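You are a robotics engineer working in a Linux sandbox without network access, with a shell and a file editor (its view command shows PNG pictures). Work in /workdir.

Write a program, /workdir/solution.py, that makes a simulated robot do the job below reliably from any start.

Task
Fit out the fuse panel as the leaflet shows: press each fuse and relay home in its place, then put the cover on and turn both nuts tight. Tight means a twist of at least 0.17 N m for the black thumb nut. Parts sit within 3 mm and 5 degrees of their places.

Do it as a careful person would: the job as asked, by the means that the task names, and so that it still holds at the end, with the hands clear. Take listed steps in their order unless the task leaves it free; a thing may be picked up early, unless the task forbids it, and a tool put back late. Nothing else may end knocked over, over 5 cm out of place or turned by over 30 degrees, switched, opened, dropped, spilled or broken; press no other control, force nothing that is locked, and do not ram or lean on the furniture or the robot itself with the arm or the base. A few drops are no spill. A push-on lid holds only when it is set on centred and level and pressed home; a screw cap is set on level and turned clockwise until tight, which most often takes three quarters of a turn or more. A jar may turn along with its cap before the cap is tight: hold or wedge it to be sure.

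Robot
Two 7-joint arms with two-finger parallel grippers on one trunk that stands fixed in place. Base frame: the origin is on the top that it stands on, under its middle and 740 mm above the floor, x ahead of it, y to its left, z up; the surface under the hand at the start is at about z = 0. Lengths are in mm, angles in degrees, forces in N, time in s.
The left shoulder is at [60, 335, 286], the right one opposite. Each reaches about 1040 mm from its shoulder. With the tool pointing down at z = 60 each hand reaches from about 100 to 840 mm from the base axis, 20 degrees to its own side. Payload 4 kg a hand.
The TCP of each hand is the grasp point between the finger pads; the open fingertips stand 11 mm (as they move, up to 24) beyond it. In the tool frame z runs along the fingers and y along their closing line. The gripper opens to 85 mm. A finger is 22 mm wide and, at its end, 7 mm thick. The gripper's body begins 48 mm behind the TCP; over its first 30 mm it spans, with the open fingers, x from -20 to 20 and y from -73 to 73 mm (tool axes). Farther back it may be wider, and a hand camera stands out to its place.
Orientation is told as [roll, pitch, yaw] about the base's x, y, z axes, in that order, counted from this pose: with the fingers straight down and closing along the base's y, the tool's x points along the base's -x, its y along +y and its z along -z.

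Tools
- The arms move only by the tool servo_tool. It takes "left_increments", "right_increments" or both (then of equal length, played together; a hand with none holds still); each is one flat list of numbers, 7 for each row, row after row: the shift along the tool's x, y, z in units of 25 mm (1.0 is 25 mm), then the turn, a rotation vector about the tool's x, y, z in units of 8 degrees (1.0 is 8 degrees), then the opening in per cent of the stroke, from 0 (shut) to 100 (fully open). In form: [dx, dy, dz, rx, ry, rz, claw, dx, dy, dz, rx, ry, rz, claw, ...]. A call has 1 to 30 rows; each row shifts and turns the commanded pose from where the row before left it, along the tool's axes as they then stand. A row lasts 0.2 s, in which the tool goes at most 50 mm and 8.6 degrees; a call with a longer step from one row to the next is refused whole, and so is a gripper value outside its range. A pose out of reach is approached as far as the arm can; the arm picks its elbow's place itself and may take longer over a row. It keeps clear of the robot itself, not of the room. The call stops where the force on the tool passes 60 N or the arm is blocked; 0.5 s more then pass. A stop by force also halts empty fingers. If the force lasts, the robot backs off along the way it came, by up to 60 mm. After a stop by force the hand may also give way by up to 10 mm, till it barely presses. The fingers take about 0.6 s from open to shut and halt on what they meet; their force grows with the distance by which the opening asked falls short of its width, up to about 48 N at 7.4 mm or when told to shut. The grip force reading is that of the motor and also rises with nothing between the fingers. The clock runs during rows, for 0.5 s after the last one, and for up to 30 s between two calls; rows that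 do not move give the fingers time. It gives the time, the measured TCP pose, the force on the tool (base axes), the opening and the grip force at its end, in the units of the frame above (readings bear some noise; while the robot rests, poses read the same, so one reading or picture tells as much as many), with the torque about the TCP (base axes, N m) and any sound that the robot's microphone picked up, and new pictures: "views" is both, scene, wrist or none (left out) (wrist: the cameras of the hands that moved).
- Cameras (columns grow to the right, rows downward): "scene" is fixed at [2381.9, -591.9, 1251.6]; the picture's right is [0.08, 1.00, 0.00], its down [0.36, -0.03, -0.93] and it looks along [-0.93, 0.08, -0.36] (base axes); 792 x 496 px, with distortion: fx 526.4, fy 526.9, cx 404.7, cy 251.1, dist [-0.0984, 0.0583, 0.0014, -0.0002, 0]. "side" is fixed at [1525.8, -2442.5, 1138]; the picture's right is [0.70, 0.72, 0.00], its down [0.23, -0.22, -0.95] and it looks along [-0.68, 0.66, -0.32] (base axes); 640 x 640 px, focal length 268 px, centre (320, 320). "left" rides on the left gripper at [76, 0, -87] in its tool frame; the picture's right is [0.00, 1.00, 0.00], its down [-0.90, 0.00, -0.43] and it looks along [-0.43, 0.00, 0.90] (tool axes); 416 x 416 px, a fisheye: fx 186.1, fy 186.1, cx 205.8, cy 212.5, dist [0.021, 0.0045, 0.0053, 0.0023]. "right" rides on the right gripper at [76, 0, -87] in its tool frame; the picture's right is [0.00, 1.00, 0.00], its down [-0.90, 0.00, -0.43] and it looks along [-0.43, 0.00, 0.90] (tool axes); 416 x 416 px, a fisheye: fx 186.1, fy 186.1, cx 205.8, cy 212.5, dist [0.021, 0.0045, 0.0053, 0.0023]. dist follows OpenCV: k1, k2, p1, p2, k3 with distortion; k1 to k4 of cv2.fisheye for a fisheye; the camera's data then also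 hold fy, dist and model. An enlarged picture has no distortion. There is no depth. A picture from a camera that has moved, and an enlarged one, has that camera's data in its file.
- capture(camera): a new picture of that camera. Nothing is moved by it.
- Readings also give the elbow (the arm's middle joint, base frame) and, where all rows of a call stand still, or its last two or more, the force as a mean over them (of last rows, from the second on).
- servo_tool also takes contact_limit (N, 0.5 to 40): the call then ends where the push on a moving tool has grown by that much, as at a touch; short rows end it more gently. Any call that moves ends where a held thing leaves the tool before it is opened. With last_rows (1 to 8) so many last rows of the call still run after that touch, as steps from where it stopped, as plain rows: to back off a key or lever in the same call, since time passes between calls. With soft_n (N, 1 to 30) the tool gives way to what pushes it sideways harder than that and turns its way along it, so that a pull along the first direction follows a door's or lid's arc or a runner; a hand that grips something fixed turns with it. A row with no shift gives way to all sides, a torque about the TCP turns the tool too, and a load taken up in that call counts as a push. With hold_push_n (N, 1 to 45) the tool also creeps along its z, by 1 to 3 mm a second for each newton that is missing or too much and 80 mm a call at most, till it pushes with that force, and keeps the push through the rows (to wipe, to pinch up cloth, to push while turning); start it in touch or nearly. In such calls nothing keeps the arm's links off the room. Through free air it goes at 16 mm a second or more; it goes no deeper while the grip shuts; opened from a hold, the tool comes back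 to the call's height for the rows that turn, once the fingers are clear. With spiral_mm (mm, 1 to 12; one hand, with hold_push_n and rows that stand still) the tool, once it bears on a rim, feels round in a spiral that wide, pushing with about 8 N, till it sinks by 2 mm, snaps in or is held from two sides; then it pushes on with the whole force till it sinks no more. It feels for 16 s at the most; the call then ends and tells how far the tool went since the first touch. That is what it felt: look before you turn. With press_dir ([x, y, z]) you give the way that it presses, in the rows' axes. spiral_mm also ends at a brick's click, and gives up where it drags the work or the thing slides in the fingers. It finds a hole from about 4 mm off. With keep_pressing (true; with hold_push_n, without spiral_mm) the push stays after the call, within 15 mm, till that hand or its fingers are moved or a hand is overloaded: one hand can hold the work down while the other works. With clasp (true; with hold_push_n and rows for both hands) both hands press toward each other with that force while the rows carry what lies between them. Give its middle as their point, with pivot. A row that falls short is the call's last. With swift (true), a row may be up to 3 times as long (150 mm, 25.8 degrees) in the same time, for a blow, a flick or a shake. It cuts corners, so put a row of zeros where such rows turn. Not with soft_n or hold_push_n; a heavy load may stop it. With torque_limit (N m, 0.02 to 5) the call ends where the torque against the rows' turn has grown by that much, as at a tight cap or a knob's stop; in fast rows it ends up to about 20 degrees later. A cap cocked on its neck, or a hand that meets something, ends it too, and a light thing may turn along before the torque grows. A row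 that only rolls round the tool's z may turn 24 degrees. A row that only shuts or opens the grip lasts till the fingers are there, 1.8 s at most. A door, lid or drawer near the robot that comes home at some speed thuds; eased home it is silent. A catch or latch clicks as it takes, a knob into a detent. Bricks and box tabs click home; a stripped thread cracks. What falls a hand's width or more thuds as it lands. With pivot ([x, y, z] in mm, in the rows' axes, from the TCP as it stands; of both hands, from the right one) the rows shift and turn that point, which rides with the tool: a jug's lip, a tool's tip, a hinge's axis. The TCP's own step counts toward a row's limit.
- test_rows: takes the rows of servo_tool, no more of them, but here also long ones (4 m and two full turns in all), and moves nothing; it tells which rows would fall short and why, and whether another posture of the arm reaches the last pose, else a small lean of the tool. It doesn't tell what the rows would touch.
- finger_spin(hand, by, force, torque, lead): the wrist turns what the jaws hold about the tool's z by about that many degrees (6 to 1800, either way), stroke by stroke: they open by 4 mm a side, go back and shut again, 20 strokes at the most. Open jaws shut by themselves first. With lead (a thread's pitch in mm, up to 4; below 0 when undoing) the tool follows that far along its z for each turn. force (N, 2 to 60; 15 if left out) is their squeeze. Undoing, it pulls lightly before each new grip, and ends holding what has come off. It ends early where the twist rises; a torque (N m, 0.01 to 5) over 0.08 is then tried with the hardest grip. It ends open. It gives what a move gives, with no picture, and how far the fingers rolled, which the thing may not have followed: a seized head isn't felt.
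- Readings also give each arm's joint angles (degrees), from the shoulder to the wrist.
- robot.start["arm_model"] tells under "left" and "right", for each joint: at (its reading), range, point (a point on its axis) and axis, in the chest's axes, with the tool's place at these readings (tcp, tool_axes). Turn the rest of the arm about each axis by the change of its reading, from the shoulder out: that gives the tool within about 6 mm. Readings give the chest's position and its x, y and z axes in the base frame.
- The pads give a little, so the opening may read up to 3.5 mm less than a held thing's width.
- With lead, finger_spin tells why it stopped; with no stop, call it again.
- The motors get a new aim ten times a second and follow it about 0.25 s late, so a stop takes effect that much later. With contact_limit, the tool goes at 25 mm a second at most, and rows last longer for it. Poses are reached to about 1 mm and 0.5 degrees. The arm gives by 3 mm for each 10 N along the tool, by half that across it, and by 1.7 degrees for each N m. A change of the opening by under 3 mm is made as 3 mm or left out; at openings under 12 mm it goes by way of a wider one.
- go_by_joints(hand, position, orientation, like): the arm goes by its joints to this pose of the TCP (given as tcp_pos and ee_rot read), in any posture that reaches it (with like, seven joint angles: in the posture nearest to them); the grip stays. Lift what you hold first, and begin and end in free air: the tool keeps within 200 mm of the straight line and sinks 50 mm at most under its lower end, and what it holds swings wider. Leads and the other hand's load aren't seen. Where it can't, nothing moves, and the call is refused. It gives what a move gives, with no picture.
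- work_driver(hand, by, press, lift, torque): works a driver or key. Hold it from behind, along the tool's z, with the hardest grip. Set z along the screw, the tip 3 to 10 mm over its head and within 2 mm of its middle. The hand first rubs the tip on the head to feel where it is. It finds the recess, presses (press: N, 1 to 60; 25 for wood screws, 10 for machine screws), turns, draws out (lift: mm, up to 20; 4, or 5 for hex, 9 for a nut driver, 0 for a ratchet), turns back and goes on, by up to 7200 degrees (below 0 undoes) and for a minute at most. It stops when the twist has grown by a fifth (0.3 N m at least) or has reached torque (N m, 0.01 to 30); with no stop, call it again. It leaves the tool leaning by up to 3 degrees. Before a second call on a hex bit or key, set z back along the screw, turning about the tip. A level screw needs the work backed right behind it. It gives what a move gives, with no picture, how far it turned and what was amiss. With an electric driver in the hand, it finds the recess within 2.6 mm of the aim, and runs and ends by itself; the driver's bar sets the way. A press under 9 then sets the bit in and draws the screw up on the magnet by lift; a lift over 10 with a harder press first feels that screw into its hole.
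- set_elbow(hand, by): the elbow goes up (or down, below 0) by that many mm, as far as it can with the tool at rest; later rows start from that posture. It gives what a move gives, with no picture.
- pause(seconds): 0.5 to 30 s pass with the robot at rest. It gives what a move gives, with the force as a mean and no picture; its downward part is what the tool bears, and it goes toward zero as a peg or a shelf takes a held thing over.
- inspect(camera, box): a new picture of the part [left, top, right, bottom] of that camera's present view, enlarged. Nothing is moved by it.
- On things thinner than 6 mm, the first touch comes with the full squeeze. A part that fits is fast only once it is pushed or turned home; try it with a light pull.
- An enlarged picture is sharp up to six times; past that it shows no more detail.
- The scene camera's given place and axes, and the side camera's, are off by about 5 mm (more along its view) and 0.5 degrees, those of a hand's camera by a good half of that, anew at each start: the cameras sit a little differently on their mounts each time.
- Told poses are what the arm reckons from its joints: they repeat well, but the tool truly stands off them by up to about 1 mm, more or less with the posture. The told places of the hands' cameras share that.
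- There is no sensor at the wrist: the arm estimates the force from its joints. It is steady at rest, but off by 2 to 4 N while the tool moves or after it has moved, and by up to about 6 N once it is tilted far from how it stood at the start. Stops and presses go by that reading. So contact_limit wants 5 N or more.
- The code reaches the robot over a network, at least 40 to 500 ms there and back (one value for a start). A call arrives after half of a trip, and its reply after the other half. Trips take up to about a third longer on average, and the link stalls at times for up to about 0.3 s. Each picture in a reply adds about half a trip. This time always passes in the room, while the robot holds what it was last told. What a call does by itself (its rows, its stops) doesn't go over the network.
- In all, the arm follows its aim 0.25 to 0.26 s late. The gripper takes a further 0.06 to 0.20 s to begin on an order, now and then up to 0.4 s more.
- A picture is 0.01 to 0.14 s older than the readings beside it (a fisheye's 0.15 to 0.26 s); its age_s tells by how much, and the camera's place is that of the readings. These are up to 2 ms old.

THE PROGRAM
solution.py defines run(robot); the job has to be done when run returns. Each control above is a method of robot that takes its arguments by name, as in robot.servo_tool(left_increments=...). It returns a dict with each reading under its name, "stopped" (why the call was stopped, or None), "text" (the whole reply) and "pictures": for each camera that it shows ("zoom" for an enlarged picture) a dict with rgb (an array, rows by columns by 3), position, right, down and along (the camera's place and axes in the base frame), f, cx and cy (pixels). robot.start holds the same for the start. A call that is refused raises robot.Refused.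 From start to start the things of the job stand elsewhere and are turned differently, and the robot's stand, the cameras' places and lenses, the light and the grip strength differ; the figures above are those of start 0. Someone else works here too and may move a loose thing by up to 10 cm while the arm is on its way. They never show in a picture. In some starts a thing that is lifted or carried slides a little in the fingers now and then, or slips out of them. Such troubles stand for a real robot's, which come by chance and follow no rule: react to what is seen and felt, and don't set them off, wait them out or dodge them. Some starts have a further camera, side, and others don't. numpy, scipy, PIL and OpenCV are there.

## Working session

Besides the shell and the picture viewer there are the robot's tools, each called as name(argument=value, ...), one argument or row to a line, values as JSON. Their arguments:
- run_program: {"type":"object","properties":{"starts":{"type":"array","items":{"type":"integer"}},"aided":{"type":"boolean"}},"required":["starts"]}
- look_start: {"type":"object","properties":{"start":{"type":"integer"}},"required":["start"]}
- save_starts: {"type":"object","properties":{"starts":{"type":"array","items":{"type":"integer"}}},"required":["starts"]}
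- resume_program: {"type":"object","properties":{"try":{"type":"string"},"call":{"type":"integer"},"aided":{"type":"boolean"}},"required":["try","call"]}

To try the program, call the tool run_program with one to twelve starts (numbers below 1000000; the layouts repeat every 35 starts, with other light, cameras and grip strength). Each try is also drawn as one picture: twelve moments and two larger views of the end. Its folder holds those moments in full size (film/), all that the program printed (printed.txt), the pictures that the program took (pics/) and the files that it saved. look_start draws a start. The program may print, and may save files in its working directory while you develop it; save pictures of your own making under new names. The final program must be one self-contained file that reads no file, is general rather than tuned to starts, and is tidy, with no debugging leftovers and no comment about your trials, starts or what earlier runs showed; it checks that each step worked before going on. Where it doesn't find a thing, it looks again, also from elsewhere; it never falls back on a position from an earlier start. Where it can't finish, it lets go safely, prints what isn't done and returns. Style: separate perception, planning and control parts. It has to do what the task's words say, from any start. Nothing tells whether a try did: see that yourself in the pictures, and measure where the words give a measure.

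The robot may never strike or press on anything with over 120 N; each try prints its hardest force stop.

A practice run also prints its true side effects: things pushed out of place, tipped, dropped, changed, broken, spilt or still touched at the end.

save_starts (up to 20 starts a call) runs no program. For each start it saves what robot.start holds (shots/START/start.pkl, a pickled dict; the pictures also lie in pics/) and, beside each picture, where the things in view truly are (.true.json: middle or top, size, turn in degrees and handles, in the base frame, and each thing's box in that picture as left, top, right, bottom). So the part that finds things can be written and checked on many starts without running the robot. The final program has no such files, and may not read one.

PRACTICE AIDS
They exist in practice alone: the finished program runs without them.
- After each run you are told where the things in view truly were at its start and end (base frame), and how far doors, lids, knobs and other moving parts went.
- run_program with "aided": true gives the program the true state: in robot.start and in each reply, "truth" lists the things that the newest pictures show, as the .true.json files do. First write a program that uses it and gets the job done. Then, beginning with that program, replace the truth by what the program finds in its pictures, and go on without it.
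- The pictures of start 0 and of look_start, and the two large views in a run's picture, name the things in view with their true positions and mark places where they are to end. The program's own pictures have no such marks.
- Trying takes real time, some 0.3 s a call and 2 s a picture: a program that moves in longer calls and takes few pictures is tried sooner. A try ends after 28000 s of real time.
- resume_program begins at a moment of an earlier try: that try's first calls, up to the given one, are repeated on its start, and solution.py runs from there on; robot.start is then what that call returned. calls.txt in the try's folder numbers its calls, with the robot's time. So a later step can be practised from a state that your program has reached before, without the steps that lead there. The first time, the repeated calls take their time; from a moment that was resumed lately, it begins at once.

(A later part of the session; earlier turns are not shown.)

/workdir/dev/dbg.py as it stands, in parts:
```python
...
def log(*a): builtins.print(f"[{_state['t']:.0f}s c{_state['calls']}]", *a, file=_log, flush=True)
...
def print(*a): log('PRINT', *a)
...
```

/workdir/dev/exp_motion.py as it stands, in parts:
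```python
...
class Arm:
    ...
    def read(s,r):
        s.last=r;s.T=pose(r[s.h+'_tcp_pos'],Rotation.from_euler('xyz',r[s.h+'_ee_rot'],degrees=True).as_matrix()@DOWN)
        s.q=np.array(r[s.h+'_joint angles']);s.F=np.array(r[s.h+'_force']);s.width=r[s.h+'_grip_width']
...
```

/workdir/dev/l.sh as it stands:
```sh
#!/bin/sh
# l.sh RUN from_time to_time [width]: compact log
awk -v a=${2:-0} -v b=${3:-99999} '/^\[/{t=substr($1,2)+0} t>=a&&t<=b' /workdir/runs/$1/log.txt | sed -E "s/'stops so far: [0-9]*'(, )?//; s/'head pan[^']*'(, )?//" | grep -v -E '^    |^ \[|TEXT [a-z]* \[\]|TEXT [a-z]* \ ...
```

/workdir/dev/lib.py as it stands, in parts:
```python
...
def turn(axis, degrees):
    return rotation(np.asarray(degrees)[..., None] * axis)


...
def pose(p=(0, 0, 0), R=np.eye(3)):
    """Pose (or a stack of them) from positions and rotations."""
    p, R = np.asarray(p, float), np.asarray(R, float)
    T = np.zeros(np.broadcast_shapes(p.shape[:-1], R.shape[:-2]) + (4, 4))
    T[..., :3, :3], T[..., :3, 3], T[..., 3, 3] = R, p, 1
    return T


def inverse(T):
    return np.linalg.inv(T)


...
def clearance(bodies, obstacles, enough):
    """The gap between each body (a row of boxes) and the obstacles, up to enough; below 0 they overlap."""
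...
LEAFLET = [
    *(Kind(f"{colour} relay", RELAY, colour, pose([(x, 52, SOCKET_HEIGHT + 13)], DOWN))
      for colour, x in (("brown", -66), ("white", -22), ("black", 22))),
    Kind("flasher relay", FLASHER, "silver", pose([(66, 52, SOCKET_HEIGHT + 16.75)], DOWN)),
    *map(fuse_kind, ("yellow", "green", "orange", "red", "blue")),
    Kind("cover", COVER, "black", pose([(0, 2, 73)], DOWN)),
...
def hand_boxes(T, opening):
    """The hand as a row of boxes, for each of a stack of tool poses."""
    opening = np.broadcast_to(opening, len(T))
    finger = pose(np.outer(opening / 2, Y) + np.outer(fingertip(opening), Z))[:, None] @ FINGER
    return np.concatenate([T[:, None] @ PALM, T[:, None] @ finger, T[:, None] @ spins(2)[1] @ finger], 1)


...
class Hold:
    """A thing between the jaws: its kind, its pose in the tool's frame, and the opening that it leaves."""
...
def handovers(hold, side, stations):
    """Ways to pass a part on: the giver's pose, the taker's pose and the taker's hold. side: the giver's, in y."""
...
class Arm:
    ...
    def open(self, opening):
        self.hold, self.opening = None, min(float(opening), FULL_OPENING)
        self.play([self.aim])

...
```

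run_program(
  starts=[70,37,41,49,57,59,61,62,65,69,43,63],
)

```text
start 70: the program ran to its end; ended at 2837 s after 1357 calls; force stops 0; side effects: none; picture: runs/032_start70/film.png
truly, at the start (base frame, mm): panel cover middle [872.0, -7.0, 34.0], turned -2.0 degrees; yellow blade fuse middle [171.0, 46.0, 4.0], turned 63.0 degrees; yellow blade fuse middle [131.0, -98.0, 4.0], turned 5.0 degrees; yellow blade fuse middle [379.0, 81.0, 4.0], turned -53.0 degrees; yellow blade fuse middle [552.0, 90.0, 4.0], turned -111.0 degrees; green blade fuse middle [313.0, -218.0, 4.0], turned -127.0 degrees; green blade fuse middle [435.0, 51.0, 4.0], turned -5.0 degrees; green blade fuse middle [218.0, 105.0, 4.0], turned -25.0 degrees; orange blade fuse middle [470.0, 12.0, 8.0], turned -180.0 degrees; orange blade fuse middle [300.0, 128.0, 4.0], turned -53.0 degrees; red blade fuse middle [580.0, -250.0, 4.0], turned 2.0 degrees; blue blade fuse middle [545.0, -171.0, 4.0], turned -37.0 degrees; blue blade fuse middle [463.0, 134.0, 4.0], turned 12.0 degrees; brown relay middle [495.0, -261.0, 14.0], turned -140.0 degrees; white relay middle [231.0, 177.0, 14.0], turned -53.0 degrees; black relay middle [258.0, -229.0, 14.0], turned 95.0 degrees
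truly, at the end (base frame, mm): panel cover middle [580.0, -37.0, 48.0], turned 180.0 degrees; yellow blade fuse middle [510.0, -40.0, 29.0], turned 0.0 degrees; yellow blade fuse middle [594.0, -86.0, 29.0], turned -180.0 degrees; yellow blade fuse middle [622.0, -40.0, 29.0], turned -180.0 degrees; yellow blade fuse middle [538.0, -86.0, 29.0], turned -180.0 degrees; green blade fuse middle [650.0, -40.0, 29.0], turned 180.0 degrees; green blade fuse middle [566.0, -40.0, 29.0], turned -180.0 degrees; green blade fuse middle [510.0, -86.0, 28.0], turned 180.0 degrees; orange blade fuse middle [594.0, -40.0, 29.0], turned -180.0 degrees; orange blade fuse middle [650.0, -86.0, 29.0], turned -180.0 degrees; red blade fuse middle [566.0, -86.0, 29.0], turned -180.0 degrees; blue blade fuse middle [622.0, -86.0, 29.0], turned 180.0 degrees; blue blade fuse middle [538.0, -40.0, 29.0], turned -180.0 degrees; brown relay middle [514.0, 12.0, 32.0], turned 0.0 degrees; white relay middle [558.0, 12.0, 32.0], turned 0.0 degrees; black relay middle [602.0, 12.0, 32.0], turned 0.0 degrees

start 37: the program ran to its end; ended at 3201 s after 1334 calls; force stops 0; side effects: none; picture: runs/032_start37/film.png
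truly, at the start (base frame, mm): panel cover middle [881.0, -75.0, 34.0], turned -175.0 degrees; yellow blade fuse middle [345.0, 97.0, 4.0], turned 121.0 degrees; yellow blade fuse middle [226.0, -47.0, 4.0], turned 179.0 degrees; yellow blade fuse middle [527.0, -248.0, 4.0], turned -127.0 degrees; yellow blade fuse middle [653.0, -202.0, 4.0], turned -91.0 degrees; green blade fuse middle [166.0, 71.0, 4.0], turned -152.0 degrees; green blade fuse middle [296.0, -144.0, 4.0], turned 23.0 degrees; green blade fuse middle [284.0, -226.0, 4.0], turned 85.0 degrees; orange blade fuse middle [460.0, 122.0, 4.0], turned 105.0 degrees; orange blade fuse middle [157.0, -76.0, 4.0], turned -72.0 degrees; red blade fuse middle [137.0, -19.0, 4.0], turned 147.0 degrees; blue blade fuse middle [534.0, 79.0, 4.0], turned 109.0 degrees; blue blade fuse middle [620.0, 118.0, 4.0], turned -57.0 degrees; brown relay middle [346.0, -261.0, 14.0], turned 80.0 degrees; white relay middle [447.0, -251.0, 14.0], turned -14.0 degrees; black relay middle [196.0, 131.0, 14.0], turned -138.0 degrees
truly, at the end (base frame, mm): panel cover middle [580.0, -39.0, 48.0], turned 0.0 degrees; yellow blade fuse middle [538.0, -86.0, 28.0], turned -180.0 degrees; yellow blade fuse middle [594.0, -86.0, 29.0], turned -180.0 degrees; yellow blade fuse middle [622.0, -40.0, 29.0], turned 180.0 degrees; yellow blade fuse middle [510.0, -40.0, 29.0], turned 180.0 degrees; green blade fuse middle [650.0, -40.0, 29.0], turned -180.0 degrees; green blade fuse middle [566.0, -40.0, 29.0], turned 180.0 degrees; green blade fuse middle [510.0, -86.0, 28.0], turned -180.0 degrees; orange blade fuse middle [594.0, -40.0, 28.0], turned -180.0 degrees; orange blade fuse middle [650.0, -86.0, 28.0], turned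 -180.0 degrees; red blade fuse middle [566.0, -86.0, 28.0], turned 180.0 degrees; blue blade fuse middle [538.0, -40.0, 29.0], turned -180.0 degrees; blue blade fuse middle [622.0, -86.0, 28.0], turned -180.0 degrees; brown relay middle [514.0, 12.0, 32.0], turned 0.0 degrees; white relay middle [558.0, 12.0, 32.0], turned 0.0 degrees; black relay middle [602.0, 12.0, 32.0], turned 0.0 degrees

start 41: the program ran to its end; ended at 2706 s after 1302 calls; force stops 0; side effects: none; picture: runs/032_start41/film.png
truly, at the start (base frame, mm): panel cover middle [916.0, 174.0, 34.0], turned 76.0 degrees; yellow blade fuse middle [402.0, -276.0, 4.0], turned -107.0 degrees; yellow blade fuse middle [539.0, -260.0, 4.0], turned -163.0 degrees; yellow blade fuse middle [453.0, 13.0, 8.0], turned 174.0 degrees; yellow blade fuse middle [544.0, -182.0, 4.0], turned -163.0 degrees; green blade fuse middle [177.0, 22.0, 4.0], turned 3.0 degrees; green blade fuse middle [222.0, -45.0, 5.0], turned -180.0 degrees; green blade fuse middle [272.0, 99.0, 4.0], turned -18.0 degrees; orange blade fuse middle [569.0, 101.0, 4.0], turned -34.0 degrees; orange blade fuse middle [458.0, 91.0, 4.0], turned -115.0 degrees; red blade fuse middle [370.0, 94.0, 4.0], turned -159.0 degrees; blue blade fuse middle [220.0, -199.0, 4.0], turned 41.0 degrees; blue blade fuse middle [341.0, -213.0, 4.0], turned 123.0 degrees; brown relay middle [312.0, -308.0, 14.0], turned -106.0 degrees; white relay middle [411.0, -150.0, 14.0], turned 99.0 degrees; black relay middle [495.0, -157.0, 14.0], turned -78.0 degrees
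truly, at the end (base frame, mm): panel cover middle [581.0, -38.0, 48.0], turned 0.0 degrees; yellow blade fuse middle [538.0, -86.0, 29.0], turned 180.0 degrees; yellow blade fuse middle [594.0, -86.0, 29.0], turned 180.0 degrees; yellow blade fuse middle [510.0, -40.0, 28.0], turned -180.0 degrees; yellow blade fuse middle [622.0, -40.0, 29.0], turned 180.0 degrees; green blade fuse middle [566.0, -40.0, 28.0], turned -180.0 degrees; green blade fuse middle [650.0, -40.0, 28.0], turned 0.0 degrees; green blade fuse middle [510.0, -86.0, 29.0], turned -180.0 degrees; orange blade fuse middle [650.0, -86.0, 29.0], turned -180.0 degrees; orange blade fuse middle [594.0, -40.0, 28.0], turned -180.0 degrees; red blade fuse middle [566.0, -86.0, 29.0], turned -180.0 degrees; blue blade fuse middle [622.0, -86.0, 28.0], turned -180.0 degrees; blue blade fuse middle [538.0, -40.0, 29.0], turned 180.0 degrees; brown relay middle [514.0, 12.0, 32.0], turned 0.0 degrees; white relay middle [558.0, 12.0, 32.0], turned 0.0 degrees; black relay middle [602.0, 12.0, 32.0], turned 0.0 degrees

start 49: the program ran to its end; ended at 3110 s after 1328 calls; force stops 0; side effects: none; picture: runs/032_start49/film.png
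truly, at the start (base frame, mm): panel cover middle [823.0, 144.0, 34.0], turned 159.0 degrees; yellow blade fuse middle [531.0, -242.0, 4.0], turned 79.0 degrees; yellow blade fuse middle [384.0, -218.0, 4.0], turned -111.0 degrees; yellow blade fuse middle [465.0, 59.0, 6.0], turned 90.0 degrees; yellow blade fuse middle [484.0, -133.0, 7.0], turned -90.0 degrees; green blade fuse middle [361.0, 91.0, 4.0], turned 135.0 degrees; green blade fuse middle [252.0, 135.0, 4.0], turned 14.0 degrees; green blade fuse middle [442.0, -10.0, 7.0], turned 180.0 degrees; orange blade fuse middle [470.0, 132.0, 4.0], turned 166.0 degrees; orange blade fuse middle [201.0, 112.0, 4.0], turned -93.0 degrees; red blade fuse middle [255.0, -197.0, 4.0], turned -129.0 degrees; blue blade fuse middle [220.0, -83.0, 4.0], turned 153.0 degrees; blue blade fuse middle [615.0, 107.0, 4.0], turned -154.0 degrees; brown relay middle [607.0, 56.0, 16.0], turned 88.0 degrees; white relay middle [166.0, 11.0, 14.0], turned -120.0 degrees; black relay middle [358.0, -289.0, 14.0], turned 165.0 degrees
truly, at the end (base frame, mm): panel cover middle [581.0, -38.0, 48.0], turned 0.0 degrees; yellow blade fuse middle [594.0, -86.0, 29.0], turned 180.0 degrees; yellow blade fuse middle [538.0, -86.0, 29.0], turned 180.0 degrees; yellow blade fuse middle [622.0, -40.0, 29.0], turned -180.0 degrees; yellow blade fuse middle [510.0, -40.0, 29.0], turned 180.0 degrees; green blade fuse middle [566.0, -40.0, 28.0], turned -180.0 degrees; green blade fuse middle [510.0, -86.0, 29.0], turned 180.0 degrees; green blade fuse middle [650.0, -40.0, 29.0], turned -180.0 degrees; orange blade fuse middle [594.0, -40.0, 29.0], turned -180.0 degrees; orange blade fuse middle [650.0, -86.0, 28.0], turned -180.0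 degrees; red blade fuse middle [566.0, -86.0, 28.0], turned -180.0 degrees; blue blade fuse middle [538.0, -40.0, 29.0], turned 180.0 degrees; blue blade fuse middle [622.0, -86.0, 29.0], turned -180.0 degrees; brown relay middle [514.0, 12.0, 32.0], turned 0.0 degrees; white relay middle [558.0, 12.0, 32.0], turned 0.0 degrees; black relay middle [602.0, 12.0, 32.0], turned 0.0 degrees

start 57: the program ran to its end; ended at 2989 s after 1379 calls; force stops 0; side effects: none; picture: runs/032_start57/film.png
truly, at the start (base frame, mm): panel cover middle [924.0, 46.0, 34.0], turned -65.0 degrees; yellow blade fuse middle [424.0, -188.0, 4.0], turned -90.0 degrees; yellow blade fuse middle [587.0, -188.0, 4.0], turned -109.0 degrees; yellow blade fuse middle [261.0, -313.0, 4.0], turned 33.0 degrees; yellow blade fuse middle [468.0, 26.0, 4.0], turned -143.0 degrees; green blade fuse middle [555.0, 32.0, 4.0], turned -167.0 degrees; green blade fuse middle [180.0, -135.0, 4.0], turned -13.0 degrees; green blade fuse middle [441.0, -236.0, 4.0], turned 3.0 degrees; orange blade fuse middle [275.0, -221.0, 4.0], turned 21.0 degrees; orange blade fuse middle [122.0, -25.0, 4.0], turned 52.0 degrees; red blade fuse middle [277.0, 91.0, 4.0], turned -143.0 degrees; blue blade fuse middle [580.0, 5.0, 4.0], turned 82.0 degrees; blue blade fuse middle [435.0, -28.0, 6.0], turned 180.0 degrees; brown relay middle [637.0, 29.0, 14.0], turned -154.0 degrees; white relay middle [467.0, 103.0, 14.0], turned 92.0 degrees; black relay middle [319.0, -291.0, 14.0], turned -67.0 degrees
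truly, at the end (base frame, mm): panel cover middle [580.0, -89.0, 48.0], turned -180.0 degrees; yellow blade fuse middle [510.0, -90.0, 29.0], turned 0.0 degrees; yellow blade fuse middle [594.0, -136.0, 29.0], turned -180.0 degrees; yellow blade fuse middle [622.0, -90.0, 28.0], turned -180.0 degrees; yellow blade fuse middle [538.0, -136.0, 28.0], turned -180.0 degrees; green blade fuse middle [510.0, -136.0, 28.0], turned -180.0 degrees; green blade fuse middle [650.0, -90.0, 29.0], turned -180.0 degrees; green blade fuse middle [566.0, -90.0, 28.0], turned -180.0 degrees; orange blade fuse middle [650.0, -136.0, 29.0], turned -180.0 degrees; orange blade fuse middle [594.0, -90.0, 29.0], turned -180.0 degrees; red blade fuse middle [566.0, -136.0, 29.0], turned -180.0 degrees; blue blade fuse middle [622.0, -136.0, 29.0], turned -180.0 degrees; blue blade fuse middle [538.0, -90.0, 28.0], turned 0.0 degrees; brown relay middle [514.0, -38.0, 32.0], turned 0.0 degrees; white relay middle [558.0, -38.0, 32.0], turned 0.0 degrees; black relay middle [601.0, -38.0, 32.0], turned 0.0 degrees

start 59: the program ran to its end; ended at 3292 s after 1402 calls; force stops 0; side effects: none; picture: runs/032_start59/film.png
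truly, at the start (base frame, mm): panel cover middle [949.0, -6.0, 34.0], turned 29.0 degrees; yellow blade fuse middle [474.0, 7.0, 6.0], turned 90.0 degrees; yellow blade fuse middle [530.0, 7.0, 7.0], turned 90.0 degrees; yellow blade fuse middle [565.0, -256.0, 4.0], turned -94.0 degrees; yellow blade fuse middle [505.0, -236.0, 4.0], turned 16.0 degrees; green blade fuse middle [374.0, 63.0, 4.0], turned 100.0 degrees; green blade fuse middle [611.0, 68.0, 4.0], turned -149.0 degrees; green blade fuse middle [538.0, 116.0, 4.0], turned -138.0 degrees; orange blade fuse middle [274.0, -331.0, 4.0], turned -165.0 degrees; orange blade fuse middle [445.0, -69.0, 7.0], turned -180.0 degrees; red blade fuse middle [290.0, 136.0, 4.0], turned -7.0 degrees; blue blade fuse middle [471.0, -316.0, 4.0], turned -97.0 degrees; blue blade fuse middle [191.0, 39.0, 4.0], turned 96.0 degrees; brown relay middle [555.0, -185.0, 16.0], turned -97.0 degrees; white relay middle [356.0, 128.0, 14.0], turned -134.0 degrees; black relay middle [286.0, -226.0, 14.0], turned 13.0 degrees
truly, at the end (base frame, mm): panel cover middle [580.0, -88.0, 48.0], turned 180.0 degrees; yellow blade fuse middle [510.0, -90.0, 29.0], turned -180.0 degrees; yellow blade fuse middle [538.0, -136.0, 28.0], turned 180.0 degrees; yellow blade fuse middle [622.0, -90.0, 28.0], turned 180.0 degrees; yellow blade fuse middle [594.0, -136.0, 28.0], turned 0.0 degrees; green blade fuse middle [650.0, -90.0, 29.0], turned -180.0 degrees; green blade fuse middle [510.0, -136.0, 28.0], turned 180.0 degrees; green blade fuse middle [566.0, -90.0, 29.0], turned -180.0 degrees; orange blade fuse middle [594.0, -90.0, 28.0], turned 180.0 degrees; orange blade fuse middle [650.0, -136.0, 29.0], turned -180.0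 degrees; red blade fuse middle [566.0, -136.0, 28.0], turned -180.0 degrees; blue blade fuse middle [538.0, -90.0, 29.0], turned 180.0 degrees; blue blade fuse middle [622.0, -136.0, 28.0], turned -180.0 degrees; brown relay middle [513.0, -38.0, 32.0], turned 0.0 degrees; white relay middle [558.0, -38.0, 32.0], turned 0.0 degrees; black relay middle [602.0, -38.0, 32.0], turned 0.0 degrees

start 61: the program ran to its end; ended at 2966 s after 1388 calls; force stops 1, the hardest at 72 N; side effects: none; picture: runs/032_start61/film.png
truly, at the start (base frame, mm): panel cover middle [927.0, 100.0, 34.0], turned 92.0 degrees; yellow blade fuse middle [382.0, 151.0, 4.0], turned 150.0 degrees; yellow blade fuse middle [417.0, -281.0, 4.0], turned -57.0 degrees; yellow blade fuse middle [247.0, -142.0, 4.0], turned -63.0 degrees; yellow blade fuse middle [467.0, 44.0, 8.0], turned 90.0 degrees; green blade fuse middle [538.0, -131.0, 4.0], turned -87.0 degrees; green blade fuse middle [221.0, -237.0, 4.0], turned 117.0 degrees; green blade fuse middle [479.0, -154.0, 4.0], turned -63.0 degrees; orange blade fuse middle [224.0, -31.0, 7.0], turned 180.0 degrees; orange blade fuse middle [462.0, 138.0, 4.0], turned 134.0 degrees; red blade fuse middle [565.0, -223.0, 4.0], turned 109.0 degrees; blue blade fuse middle [326.0, 90.0, 4.0], turned -175.0 degrees; blue blade fuse middle [347.0, -169.0, 4.0], turned 161.0 degrees; brown relay middle [419.0, -209.0, 14.0], turned -73.0 degrees; white relay middle [523.0, 136.0, 14.0], turned -85.0 degrees; black relay middle [647.0, -179.0, 14.0], turned -60.0 degrees
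truly, at the end (base frame, mm): panel cover middle [580.0, -38.0, 48.0], turned 180.0 degrees; yellow blade fuse middle [594.0, -86.0, 28.0], turned 180.0 degrees; yellow blade fuse middle [538.0, -86.0, 29.0], turned 180.0 degrees; yellow blade fuse middle [510.0, -40.0, 28.0], turned 180.0 degrees; yellow blade fuse middle [622.0, -40.0, 29.0], turned 0.0 degrees; green blade fuse middle [650.0, -40.0, 29.0], turned 180.0 degrees; green blade fuse middle [510.0, -86.0, 29.0], turned 0.0 degrees; green blade fuse middle [566.0, -40.0, 29.0], turned 180.0 degrees; orange blade fuse middle [594.0, -40.0, 28.0], turned 0.0 degrees; orange blade fuse middle [650.0, -86.0, 28.0], turned -180.0 degrees; red blade fuse middle [566.0, -86.0, 28.0], turned 180.0 degrees; blue blade fuse middle [622.0, -86.0, 28.0], turned -180.0 degrees; blue blade fuse middle [538.0, -40.0, 29.0], turned 180.0 degrees; brown relay middle [514.0, 12.0, 32.0], turned 0.0 degrees; white relay middle [558.0, 12.0, 32.0], turned 0.0 degrees; black relay middle [602.0, 12.0, 32.0], turned 0.0 degrees

start 62: the program ran to its end; ended at 3767 s after 1690 calls; force stops 0; side effects: none; picture: runs/032_start62/film.png
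truly, at the start (base frame, mm): panel cover middle [918.0, 9.0, 34.0], turned -103.0 degrees; yellow blade fuse middle [451.0, -157.0, 4.0], turned 40.0 degrees; yellow blade fuse middle [468.0, -106.0, 8.0], turned -116.0 degrees; yellow blade fuse middle [159.0, -2.0, 4.0], turned 123.0 degrees; yellow blade fuse middle [461.0, -30.0, 21.0], turned -52.0 degrees; green blade fuse middle [564.0, -205.0, 4.0], turned 5.0 degrees; green blade fuse middle [686.0, 19.0, 8.0], turned 61.0 degrees; green blade fuse middle [322.0, -247.0, 4.0], turned 154.0 degrees; orange blade fuse middle [564.0, -259.0, 4.0], turned 14.0 degrees; orange blade fuse middle [353.0, 112.0, 4.0], turned 57.0 degrees; red blade fuse middle [237.0, -131.0, 4.0], turned -51.0 degrees; blue blade fuse middle [456.0, 94.0, 4.0], turned 27.0 degrees; blue blade fuse middle [380.0, -204.0, 4.0], turned -117.0 degrees; brown relay middle [588.0, 94.0, 14.0], turned 102.0 degrees; white relay middle [259.0, 162.0, 14.0], turned -84.0 degrees; black relay middle [470.0, 23.0, 18.0], turned 133.0 degrees
truly, at the end (base frame, mm): panel cover middle [581.0, -38.0, 48.0], turned 180.0 degrees; yellow blade fuse middle [538.0, -86.0, 29.0], turned 180.0 degrees; yellow blade fuse middle [622.0, -40.0, 29.0], turned 180.0 degrees; yellow blade fuse middle [510.0, -40.0, 29.0], turned 180.0 degrees; yellow blade fuse middle [594.0, -86.0, 29.0], turned 0.0 degrees; green blade fuse middle [566.0, -40.0, 29.0], turned 180.0 degrees; green blade fuse middle [650.0, -40.0, 28.0], turned -180.0 degrees; green blade fuse middle [510.0, -86.0, 29.0], turned 180.0 degrees; orange blade fuse middle [594.0, -40.0, 29.0], turned 180.0 degrees; orange blade fuse middle [650.0, -86.0, 29.0], turned -180.0 degrees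; red blade fuse middle [566.0, -86.0, 28.0], turned 180.0 degrees; blue blade fuse middle [622.0, -86.0, 29.0], turned -180.0 degrees; blue blade fuse middle [538.0, -40.0, 29.0], turned 180.0 degrees; brown relay middle [514.0, 12.0, 32.0], turned 0.0 degrees; white relay middle [558.0, 12.0, 32.0], turned 0.0 degrees; black relay middle [602.0, 12.0, 32.0], turned 0.0 degrees

start 65: the program ran to its end; ended at 2987 s after 1364 calls; force stops 0; side effects: none; picture: runs/032_start65/film.png
truly, at the start (base frame, mm): panel cover middle [898.0, 100.0, 34.0], turned 78.0 degrees; yellow blade fuse middle [165.0, 64.0, 4.0], turned -149.0 degrees; yellow blade fuse middle [463.0, 34.0, 8.0], turned 144.0 degrees; yellow blade fuse middle [310.0, 133.0, 4.0], turned -132.0 degrees; yellow blade fuse middle [558.0, -171.0, 4.0], turned -43.0 degrees; green blade fuse middle [349.0, -259.0, 4.0], turned -41.0 degrees; green blade fuse middle [217.0, 2.0, 5.0], turned -123.0 degrees; green blade fuse middle [392.0, 132.0, 4.0], turned -110.0 degrees; orange blade fuse middle [300.0, 73.0, 4.0], turned 89.0 degrees; orange blade fuse middle [518.0, 121.0, 4.0], turned 63.0 degrees; red blade fuse middle [550.0, 66.0, 4.0], turned -92.0 degrees; blue blade fuse middle [458.0, 109.0, 4.0], turned -132.0 degrees; blue blade fuse middle [166.0, -224.0, 4.0], turned 38.0 degrees; brown relay middle [156.0, -17.0, 14.0], turned -106.0 degrees; white relay middle [436.0, -84.0, 16.0], turned -180.0 degrees; black relay middle [157.0, -84.0, 14.0], turned -125.0 degrees
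truly, at the end (base frame, mm): panel cover middle [581.0, -38.0, 48.0], turned 180.0 degrees; yellow blade fuse middle [510.0, -40.0, 28.0], turned -180.0 degrees; yellow blade fuse middle [622.0, -40.0, 28.0], turned 0.0 degrees; yellow blade fuse middle [594.0, -86.0, 29.0], turned -180.0 degrees; yellow blade fuse middle [538.0, -86.0, 29.0], turned 180.0 degrees; green blade fuse middle [566.0, -40.0, 29.0], turned 0.0 degrees; green blade fuse middle [650.0, -40.0, 29.0], turned -180.0 degrees; green blade fuse middle [510.0, -86.0, 29.0], turned -180.0 degrees; orange blade fuse middle [594.0, -40.0, 29.0], turned -180.0 degrees; orange blade fuse middle [650.0, -86.0, 29.0], turned -180.0 degrees; red blade fuse middle [566.0, -86.0, 29.0], turned -180.0 degrees; blue blade fuse middle [622.0, -86.0, 29.0], turned -180.0 degrees; blue blade fuse middle [538.0, -40.0, 29.0], turned 180.0 degrees; brown relay middle [514.0, 12.0, 32.0], turned 0.0 degrees; white relay middle [557.0, 12.0, 32.0], turned 0.0 degrees; black relay middle [602.0, 12.0, 32.0], turned 0.0 degrees

start 69: the program ran to its end; ended at 2819 s after 1398 calls; force stops 2, the hardest at 122 N; side effects: none; picture: runs/032_start69/film.png
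truly, at the start (base frame, mm): panel cover middle [961.0, 73.0, 34.0], turned -167.0 degrees; yellow blade fuse middle [174.0, -40.0, 4.0], turned -45.0 degrees; yellow blade fuse middle [548.0, 138.0, 4.0], turned -120.0 degrees; yellow blade fuse middle [519.0, -145.0, 4.0], turned 147.0 degrees; yellow blade fuse middle [487.0, 84.0, 4.0], turned -3.0 degrees; green blade fuse middle [449.0, -230.0, 4.0], turned -62.0 degrees; green blade fuse middle [302.0, -218.0, 4.0], turned 153.0 degrees; green blade fuse middle [140.0, -107.0, 4.0], turned -104.0 degrees; orange blade fuse middle [229.0, -117.0, 8.0], turned -97.0 degrees; orange blade fuse middle [326.0, 102.0, 4.0], turned -142.0 degrees; red blade fuse middle [611.0, 60.0, 5.0], turned 88.0 degrees; blue blade fuse middle [473.0, -67.0, 8.0], turned -60.0 degrees; blue blade fuse middle [186.0, 88.0, 4.0], turned 173.0 degrees; brown relay middle [433.0, -37.0, 17.0], turned 0.0 degrees; white relay middle [507.0, -266.0, 14.0], turned 162.0 degrees; black relay middle [611.0, -151.0, 14.0], turned -163.0 degrees
truly, at the end (base frame, mm): panel cover middle [581.0, -38.0, 48.0], turned 0.0 degrees; yellow blade fuse middle [510.0, -40.0, 29.0], turned 180.0 degrees; yellow blade fuse middle [538.0, -86.0, 28.0], turned -180.0 degrees; yellow blade fuse middle [594.0, -86.0, 29.0], turned 180.0 degrees; yellow blade fuse middle [622.0, -40.0, 29.0], turned -180.0 degrees; green blade fuse middle [650.0, -40.0, 29.0], turned 180.0 degrees; green blade fuse middle [566.0, -40.0, 29.0], turned 180.0 degrees; green blade fuse middle [510.0, -86.0, 29.0], turned -180.0 degrees; orange blade fuse middle [650.0, -86.0, 28.0], turned 0.0 degrees; orange blade fuse middle [594.0, -40.0, 29.0], turned -180.0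 degrees; red blade fuse middle [566.0, -86.0, 28.0], turned 0.0 degrees; blue blade fuse middle [622.0, -86.0, 29.0], turned -180.0 degrees; blue blade fuse middle [538.0, -40.0, 29.0], turned -180.0 degrees; brown relay middle [514.0, 12.0, 32.0], turned 1.0 degrees; white relay middle [558.0, 12.0, 32.0], turned 0.0 degrees; black relay middle [602.0, 12.0, 32.0], turned 0.0 degrees

start 43: the program ran to its end; ended at 3017 s after 1444 calls; force stops 0; side effects: none; picture: runs/032_start43/film.png
truly, at the start (base frame, mm): panel cover middle [922.0, 13.0, 34.0], turned -173.0 degrees; yellow blade fuse middle [530.0, 116.0, 4.0], turned -139.0 degrees; yellow blade fuse middle [492.0, -293.0, 4.0], turned -40.0 degrees; yellow blade fuse middle [318.0, -175.0, 4.0], turned 33.0 degrees; yellow blade fuse middle [451.0, 95.0, 4.0], turned 135.0 degrees; green blade fuse middle [229.0, 63.0, 7.0], turned 102.0 degrees; green blade fuse middle [320.0, 110.0, 4.0], turned -45.0 degrees; green blade fuse middle [175.0, 132.0, 4.0], turned 8.0 degrees; orange blade fuse middle [536.0, 58.0, 6.0], turned 90.0 degrees; orange blade fuse middle [467.0, -229.0, 4.0], turned 142.0 degrees; red blade fuse middle [743.0, -7.0, 4.0], turned 94.0 degrees; blue blade fuse middle [155.0, -163.0, 4.0], turned -114.0 degrees; blue blade fuse middle [514.0, -164.0, 4.0], turned -103.0 degrees; brown relay middle [386.0, 115.0, 14.0], turned -83.0 degrees; white relay middle [475.0, 1.0, 18.0], turned 89.0 degrees; black relay middle [201.0, -237.0, 14.0], turned 127.0 degrees
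truly, at the end (base frame, mm): panel cover middle [581.0, -38.0, 48.0], turned 0.0 degrees; yellow blade fuse middle [538.0, -86.0, 29.0], turned -180.0 degrees; yellow blade fuse middle [622.0, -40.0, 28.0], turned 180.0 degrees; yellow blade fuse middle [594.0, -86.0, 28.0], turned -180.0 degrees; yellow blade fuse middle [510.0, -40.0, 29.0], turned 180.0 degrees; green blade fuse middle [510.0, -86.0, 29.0], turned 0.0 degrees; green blade fuse middle [566.0, -40.0, 29.0], turned -180.0 degrees; green blade fuse middle [650.0, -40.0, 29.0], turned 180.0 degrees; orange blade fuse middle [650.0, -86.0, 28.0], turned -180.0 degrees; orange blade fuse middle [594.0, -40.0, 29.0], turned 180.0 degrees; red blade fuse middle [566.0, -86.0, 29.0], turned 180.0 degrees; blue blade fuse middle [538.0, -40.0, 29.0], turned -180.0 degrees; blue blade fuse middle [622.0, -86.0, 29.0], turned 180.0 degrees; brown relay middle [514.0, 12.0, 32.0], turned 0.0 degrees; white relay middle [558.0, 12.0, 32.0], turned 0.0 degrees; black relay middle [602.0, 12.0, 32.0], turned 0.0 degrees

start 63: the program ran to its end; ended at 2985 s after 1321 calls; force stops 0; side effects: none; picture: runs/032_start63/film.png
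truly, at the start (base frame, mm): panel cover middle [929.0, -97.0, 34.0], turned -18.0 degrees; yellow blade fuse middle [491.0, -274.0, 4.0], turned 73.0 degrees; yellow blade fuse middle [281.0, -303.0, 4.0], turned -78.0 degrees; yellow blade fuse middle [355.0, -272.0, 4.0], turned 143.0 degrees; yellow blade fuse middle [631.0, 19.0, 4.0], turned -11.0 degrees; green blade fuse middle [529.0, -213.0, 4.0], turned -118.0 degrees; green blade fuse middle [660.0, -254.0, 4.0], turned -105.0 degrees; green blade fuse middle [203.0, -275.0, 4.0], turned -85.0 degrees; orange blade fuse middle [181.0, 51.0, 4.0], turned -45.0 degrees; orange blade fuse middle [240.0, 43.0, 4.0], turned -107.0 degrees; red blade fuse middle [382.0, 59.0, 4.0], turned -62.0 degrees; blue blade fuse middle [441.0, -173.0, 8.0], turned -169.0 degrees; blue blade fuse middle [713.0, -127.0, 7.0], turned 0.0 degrees; brown relay middle [168.0, -173.0, 14.0], turned -76.0 degrees; white relay middle [433.0, -11.0, 18.0], turned -178.0 degrees; black relay middle [429.0, -256.0, 14.0], turned 147.0 degrees
truly, at the end (base frame, mm): panel cover middle [580.0, -87.0, 48.0], turned -180.0 degrees; yellow blade fuse middle [538.0, -136.0, 29.0], turned 180.0 degrees; yellow blade fuse middle [594.0, -136.0, 29.0], turned -180.0 degrees; yellow blade fuse middle [510.0, -90.0, 29.0], turned 180.0 degrees; yellow blade fuse middle [622.0, -90.0, 28.0], turned -180.0 degrees; green blade fuse middle [650.0, -90.0, 28.0], turned -180.0 degrees; green blade fuse middle [510.0, -136.0, 29.0], turned 180.0 degrees; green blade fuse middle [566.0, -90.0, 28.0], turned -180.0 degrees; orange blade fuse middle [594.0, -90.0, 29.0], turned -180.0 degrees; orange blade fuse middle [650.0, -136.0,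 29.0], turned -180.0 degrees; red blade fuse middle [566.0, -136.0, 28.0], turned -180.0 degrees; blue blade fuse middle [538.0, -90.0, 29.0], turned 180.0 degrees; blue blade fuse middle [622.0, -136.0, 28.0], turned -180.0 degrees; brown relay middle [514.0, -38.0, 32.0], turned 0.0 degrees; white relay middle [558.0, -38.0, 32.0], turned 0.0 degrees; black relay middle [602.0, -38.0, 32.0], turned 0.0 degrees
```

```bash
cd /workdir; python dev/s.py 032 '*' 700; grep -h -c 'fitted out' runs/032*/log.txt | tr '\n' ' '
```

```text
032_start37 [3201s c1325] S...rrrrp.rrp.r.r........r.lp..ld.@.@
   [3201s c1325|thumb nut] The panel is fitted out, covered and screwed tight.
032_start41 [2706s c1296] S.p.@..rrp.....rr...r..r...ld.@.@
   [2706s c1296|thumb nut] The panel is fitted out, covered and screwed tight.
032_start43 [3017s c1437] S..d.r.p.rr..r.p.@..r..d....l
   [1930s c1042|cover] the right arm fell short by 14 mm and 1 degrees.d
   [1933s c1043|cover] the cover slipped from the right hand.lSdrr..@
   [3017s c1437|thumb nut] The panel is fitted out, covered and screwed tight.
032_start49 [3110s c1320] S....p......r.rrrr..rr.r..ld.ld..@
   [3110s c1320|thumb nut] The panel is fitted out, covered and screwed tight.
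032_start57 [2989s c1374] S.l@.p..p.r...d@...dr.rr...r..l
   [2019s c1063|cover] the right arm fell short by 10 mm and 1 degrees.dl..
   [2989s c1374|thumb nut] The panel is fitted out, covered and screwed tight.
032_start59 [3292s c1400] S..r..Sp...d.r...p......l
   [2218s c1087|cover] the right arm fell short by 16 mm and 1 degrees.dl.@.@
   [3292s c1400|thumb nut] The panel is fitted out, covered and screwed tight.
032_start61 [2966s c1380] S...@.p.@.rr..p....rrp.....ld.rrrr
   [2030s c1082|thumb nut] the left arm fell short by 50 mm and 5 degrees.dl.d
   [2966s c1380|thumb nut] The panel is fitted out, covered and screwed tight.
032_start62 [3767s c1686] S....SSS
   [939s c531|flasher relay] no flasher relay is to be seen.l
   [976s c550|flasher relay] the flasher relay is no longer where it was.l!lrrp..dr.r...d....d...l
   [2709s c1360|cover] the left arm fell short by 8 mm and 0 degrees.dl..d@
   [3767s c1686|thumb nut] The panel is fitted out, covered and screwed tight.
032_start63 [2984s c1319] S..r..rp..d..........d.l
   [2027s c1023|cover] the right arm fell short by 10 mm and 0 degrees.dl..
   [2984s c1319|thumb nut] The panel is fitted out, covered and screwed tight.
032_start65 [2987s c1356] S....p.rr....r..r....d.r@.ldrrr..@
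   [2987s c1356|thumb nut] The panel is fitted out, covered and screwed tight.
032_start69 [2819s c1392] S.p..p.@p........rr....gl@p.l
   [1792s c1044|cover] the left arm fell short by 12 mm and 0 degrees.dl.rrrr
   [1939s c1119|thumb nut] the left arm fell short by 52 mm and 5 degrees.dl@.@
   [2819s c1392|thumb nut] The panel is fitted out, covered and screwed tight.
032_start70 [2836s c1354] S.p.r..p.....r.@..r.....ld.
   [1898s c1050|thumb nut] the left arm fell short by 12 mm and 3 degrees.dl.d
   [2836s c1354|thumb nut] The panel is fitted out, covered and screwed tight.
1 1 1 1 1 1 1 1 1 1 1 1 
```

```bash
cd /workdir; grep -n -i -E 'TEXT.*(passed|force stop|backed|overload| N\b)' runs/032_start69/log.txt runs/032_start61/log.txt | grep -v 'spiral\|as was asked' | cut -c1-330 | head
```

```text
runs/032_start69/log.txt:375:[1603s c925]    TEXT right ['stopped in row 12 (right hand): the force on the tool passed its limit at 122 N (the readings are from after the stop); the commanded pose is now the measured one']
runs/032_start69/log.txt:452:[1939s c1119]    TEXT left ['stopped in row 3 (right hand): the force on the tool passed its limit at 68 N (the readings are from after the stop) (hand on the other arm); the commanded pose is now the measured one']
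runs/032_start61/log.txt:438:[2030s c1082]    TEXT left ['stopped in row 3 (left hand): the force on the tool passed its limit at 72 N (the readings are from after the stop) (hand on the other arm); the commanded pose is now the measured one']
```

```bash
cd /workdir; dev/l.sh 032_start69 1560 1650 260; echo; dev/l.sh 032_start69 1900 1945 260; echo; dev/l.sh 032_start61 1990 2035 260; echo;  dev/l.sh 032_start70 1880 1900 200
```

```text
[1570s c919] locate v 179 0.65 [469. -62.] <blue fuse [470.5 -61.8 8.3] up[0 1. 0.] s=0.66>
[1570s c919] PICK <blue fuse [470.5 -61.8 8.3] up[0 1. 0.] s=0.66> [622.2 -86.2 34.8]
[1570s c919] DRAG <blue fuse [470.5 -61.8 8.3] up[0 1. 0.] s=0.66>
[1598s c923] settle [470.5 -61.8 44.8]
[1600s c924] feel [0 0 -16.] 6 -> True R [470.6 -61.5 36.6] F [-1.1 0.1 0.9] w 0.0
[1603s c925] TEXT right ['stopped in row 12 (right hand): the force on the tool passed its limit at 122 N (the readings are from after the stop); the commanded pose is now the measured one']
[1617s c937] locate v 182 1.00 [470 -182.] <blue fuse [478.9 -128.8 22.6] up[-0.03 -0.58 -0.81] s=0.05>
[1617s c937] LOOK_ROUND [470.5 -181.8 8.3]
[1633s c952] locate v 189 0.69 [467. -85.] <blue fuse [467.2 -84.8 8.4] up[0 1. 0.] s=0.70>
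[1633s c952] PICK <blue fuse [467.2 -84.8 8.4] up[0 1. 0.] s=0.70> [622.2 -86.2 34.8]
[1642s c957] refine v 192 [0.13 0.27 0 0 0 -0.05] 0.74
[1643s c958] settle [462.3 -77.1 39.7]
[1644s c959] feel [0 0 -10.2] 8 -> False R [461.4 -77.4 29.5] F [-0.7 1. 1.2] w 36.7
[1645s c960] shut hold[-9.3 0 21.1]z[-1. 0 -0.]w29.2 16.1 35.2 -> None R [462.5 -76.5 29.9] F [-0.3 0.7 2.1] w 28.8
[1647s c961] feel [0 0 30.] 25 5 -> False R [462.7 -77. 59.6] F [-0.2 0.5 0.4] w 28.8
[1648s c962] HAND_OVER R [622.2 -86.2 34.8]

[1905s c1104] refine v 218 [-0.29 0.43 0 0 0 0 ] 0.75
[1906s c1105] settle [933.9 -87.3 36.1]
[1908s c1106] feel [14.4 12.9 -12.1] 8 -> False R [947.8 -73.9 23.3] F [-1.9 0.4 0.2] w 37.4
[1909s c1107] shut hold[-5.3 0 17.1]z[-0.85 0 0.53]w23.5 12.9 36.5 -> None R [948.4 -74.2 24.5] F [-1.5 -0.2 1.8] w 24.1
[1912s c1108] feel [0 0 30.] 25 5 -> False R [948.1 -74.6 54.6] F [-1.7 1.1 1. ] w 24.1
[1912s c1109] HAND_OVER R [466.1 -38.6 28.5]
[1918s c1112] refine v 219 [-0.64 0.02 -0.24 0.08 -1.13 0.03] 0.78
[1918s c1112] refine v 219 [-0.6 0.02 -0.38 0.04 -1.88 0.06] 0.78
[1920s c1113] REFUSED the left arm refused: it found no way there; nothing moved [-4. 14. 5. 78. -1. 89. -17.] [39. 27. 2. 97. -37. 43. -12.]
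[1923s c1114] REFUSED the left arm refused: it found no way there; nothing moved [2. 17. -2. 82. -8. 78. -18.] [39. 27. 2. 97. -37. 43. -12.]
[1927s c1115] REFUSED the left arm refused: it found no way there; nothing moved [10 21. -8. 87. -15. 65. -18.] [39. 27. 2. 97. -37. 43. -12.]
[1931s c1116] REFUSED the left arm refused: it found no way there; nothing moved [17. 25. -14. 92. -20 52. -19.] [39. 27. 2. 97. -37. 43. -12.]
[1939s c1119] TEXT left ['stopped in row 3 (right hand): the force on the tool passed its limit at 68 N (the readings are from after the stop) (hand on the other arm); the commanded pose is now the measured one']
[1939s c1119] PRINT Setback: the left arm fell short by 52 mm and 5 degrees.
[1939s c1119] RECOVER
[1939s c1119] SET_DOWN R

[2003s c1066] refine v 204 [-0.33 0.21 0 0 0 0 ] 0.80
[2005s c1067] settle [786.4 -47. 34.5]
[2006s c1068] feel [1.9 17.8 -11.2] 8 -> False R [788. -28.8 23.3] F [-0.7 0.5 -1.1] w 37.2
[2008s c1069] shut hold[-3.2 0 18.9]z[-0.85 0 0.53]w23.5 12.9 36.5 -> None R [788.1 -29. 23.1] F [-0.7 0.8 -1. ] w 22.4
[2010s c1070] feel [0 0 30.] 25 5 -> False R [788.7 -29.5 54. ] F [-0.3 1. -1.5] w 22.4
[2011s c1071] HAND_OVER R [466.3 -37.6 28.5]
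[2017s c1074] refine v 205 [0.69 0.09 0.16 0.03 0.19 0.11] 0.67
[2017s c1074] refine v 205 [0.73 0.09 0.12 0.02 0.41 0.11] 0.67
[2020s c1075] REFUSED the left arm refused: it found no way there; nothing moved [36. 20 3. 92. -31. 56. -18.] [39. 28. 2. 96. -35. 44. -14.]
[2022s c1076] REFUSED the left arm refused: it found no way there; nothing moved [36. 22. 3. 93. -32. 53. -17.] [39. 28. 2. 96. -35. 44. -14.]
[2023s c1077] REFUSED the left arm refused: it found no way there; nothing moved [37. 24. 2. 94. -32. 50 -17.] [39. 28. 2. 96. -35. 44. -14.]
[2025s c1078] REFUSED the left arm refused: it found no way there; nothing moved [38. 26. 1. 94. -33. 47. -16.] [39. 28. 2. 96. -35. 44. -14.]
[2030s c1082] TEXT left ['stopped in row 3 (left hand): the force on the tool passed its limit at 72 N (the readings are from after the stop) (hand on the other arm); the commanded pose is now the measured one']
[2030s c1082] PRINT Setback: the left arm fell short by 50 mm and 5 degrees.
[2030s c1082] RECOVER
[2030s c1082] SET_DOWN R

[1888s c1047] refine v 205 [0.43 0.1 -0.16 0.06 -0.39 0.14] 0.72
[1888s c1047] refine v 205 [0.78 0.09 -0.66 0.07 -0.84 0.16] 0.72
[1898s c1050] PRINT Setback: the left arm fell short by 12 mm and 3 degrees.
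[1898s c1050] RECOVER
```

```bash
cd /workdir; cat > tmp/t23.py <<'E'
from why import *
import re,collections
c=collections.Counter()
for f in glob.glob('/workdir/runs/03*/log.txt'):
    L=open(f).read().split('\n')
    for i,l in enumerate(L):
        if 'HAND_OVER' in l:
            s=[x for x in L[i-4:i] if 'shut hold' in x]
            if not s: continue
            z=np.array(re.search(r'z\[([^]]*)\]',s[-1])[1].split(),float)
            end=next(x for x in L[i:] if 'PLUG_IN' in x or 'PUT_NUT' in x or 'Setback' in x or 'SET_DOWN' in x)
            c[(round(z[0],1),round(z[2],1)+0.,'ok' if 'Setb' not in end and 'SET' not in end else re.sub(r'.*(Setback: the \w+ \w+|\] )','',end)[:10])]+=1
for k in sorted(c): print(k,c[k])
for kind in (LEAFLET[0],LEAFLET[4],LEAFLET[-1]):
  for lean in (-32,-15,0,15,30):
    for sgn in (1,-1):
        p=kind.form.pinches[0]
        T=pose(19*Z,turn(Y,sgn*(90-lean)))@inverse(p.frame)
        h=Hold(kind,T,p.width);o=[]
        for g,t,h2 in handovers(h,1,[np.array([420,-170,90.])]):
            A=hand_boxes(t[None],h2.width+16)[0];B=hand_boxes(g[None],h.width+12)[0]
            G=np.array([clearance(A[:,None],b[None],40) for b in B]);b,a=np.unravel_index(G.argmin(),G.shape)
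            o.append(f'{G.min():.0f}(t{a} g{b}) palm {G[:4,:4].min():.0f}')
        print(kind.name,lean,T[:3,2].round(2),o)
E
dev/py tmp/t23.py; cd dev; python v.py 032_start69 179-181,189-191 0.6 3
```

```text
(np.float64(-1.0), np.float64(-0.3), 'ok') 9
(np.float64(-1.0), np.float64(-0.2), 'ok') 1
(np.float64(-1.0), np.float64(-0.1), 'ok') 7
(np.float64(-1.0), np.float64(0.0), ' shut to 3') 1
(np.float64(-1.0), np.float64(0.0), ' slipped f') 3
(np.float64(-1.0), np.float64(0.0), 'ok') 219
(np.float64(-1.0), np.float64(0.1), 'ok') 5
(np.float64(-1.0), np.float64(0.2), 'ok') 9
(np.float64(-1.0), np.float64(0.3), 'ok') 9
(np.float64(-0.9), np.float64(-0.5), 'ok') 3
(np.float64(-0.9), np.float64(0.4), 'ok') 1
(np.float64(-0.9), np.float64(0.5), ' fell shor') 2
(np.float64(-0.9), np.float64(0.5), 'ok') 1
(np.float64(-0.8), np.float64(0.5), ' fell shor') 4
(np.float64(0.9), np.float64(-0.5), 'ok') 3
(np.float64(0.9), np.float64(-0.4), 'ok') 1
(np.float64(0.9), np.float64(-0.3), 'ok') 1
(np.float64(0.9), np.float64(0.4), 'ok') 1
(np.float64(0.9), np.float64(0.5), 'ok') 1
(np.float64(1.0), np.float64(-0.3), 'ok') 18
(np.float64(1.0), np.float64(-0.2), 'ok') 1
(np.float64(1.0), np.float64(-0.1), 'ok') 5
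(np.float64(1.0), np.float64(0.0), ' slipped f') 3
(np.float64(1.0), np.float64(0.0), 'ok') 228
(np.float64(1.0), np.float64(0.1), 'ok') 4
(np.float64(1.0), np.float64(0.2), 'ok') 7
(np.float64(1.0), np.float64(0.3), 'ok') 6
brown relay -32 [ 0.8  0.  -0.5] ['9(t9 g6) palm 40', '9(t4 g6) palm 40']
brown relay -32 [-0.8  0.  -0.5] ['9(t4 g11) palm 40', '9(t9 g11) palm 40']
brown relay -15 [ 1.   0.  -0.3] ['9(t9 g6) palm 40', '9(t4 g6) palm 40']
brown relay -15 [-1.   0.  -0.3] ['9(t4 g11) palm 40', '9(t9 g11) palm 40']
brown relay 0 [1. 0. 0.] ['9(t9 g9) palm 36', '9(t4 g9) palm 36']
brown relay 0 [-1.  0.  0.] ['9(t4 g4) palm 23', '9(t9 g4) palm 23']
brown relay 15 [1.  0.  0.3] ['2(t13 g1) palm 13', '2(t8 g1) palm 13']
brown relay 15 [-1.   0.   0.3] ['-9(t0 g3) palm -9', '-9(t0 g3) palm -9']
brown relay 30 [0.9 0.  0.5] ['-15(t13 g1) palm -13', '-15(t8 g1) palm -13']
brown relay 30 [-0.9  0.   0.5] ['-34(t0 g3) palm -34', '-34(t0 g3) palm -34']
yellow fuse -32 [ 0.8  0.  -0.5] ['10(t4 g6) palm 40', '10(t9 g6) palm 40']
yellow fuse -32 [-0.8  0.  -0.5] ['10(t9 g11) palm 40', '10(t4 g11) palm 40']
yellow fuse -15 [ 1.   0.  -0.3] ['10(t4 g6) palm 40', '10(t9 g6) palm 40']
yellow fuse -15 [-1.   0.  -0.3] ['10(t9 g11) palm 40', '10(t4 g11) palm 40']
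yellow fuse 0 [1. 0. 0.] ['10(t4 g10) palm 35', '10(t9 g10) palm 35']
yellow fuse 0 [-1.  0.  0.] ['10(t9 g5) palm 23', '10(t4 g5) palm 23']
yellow fuse 15 [1.  0.  0.3] ['2(t7 g7) palm 13', '2(t12 g7) palm 13']
yellow fuse 15 [-1.   0.   0.3] ['-9(t0 g3) palm -9', '-9(t0 g3) palm -9']
yellow fuse 30 [0.9 0.  0.5] ['-14(t0 g1) palm -14', '-14(t0 g1) palm -14']
yellow fuse 30 [-0.9  0.   0.5] ['-34(t0 g3) palm -34', '-34(t0 g3) palm -34']
thumb nut -32 [ 0.8  0.  -0.5] ['7(t9 g6) palm 40', '7(t4 g6) palm 40']
thumb nut -32 [-0.8  0.  -0.5] ['7(t4 g11) palm 40', '7(t9 g11) palm 40']
thumb nut -15 [ 1.   0.  -0.3] ['7(t9 g6) palm 40', '7(t4 g6) palm 40']
thumb nut -15 [-1.   0.  -0.3] ['7(t4 g11) palm 40', '7(t9 g11) palm 40']
thumb nut 0 [1. 0. 0.] ['7(t9 g6) palm 38', '7(t4 g6) palm 38']
thumb nut 0 [-1.  0.  0.] ['7(t4 g11) palm 23', '7(t9 g11) palm 23']
thumb nut 15 [1.  0.  0.3] ['4(t13 g1) palm 16', '4(t8 g1) palm 16']
thumb nut 15 [-1.   0.   0.3] ['-9(t0 g3) palm -9', '-9(t0 g3) palm -9']
thumb nut 30 [0.9 0.  0.5] ['-15(t13 g1) palm -11', '-15(t8 g1) palm -11']
thumb nut 30 [-0.9  0.   0.5] ['-36(t0 g3) palm -36', '-36(t0 g3) palm -36']
```

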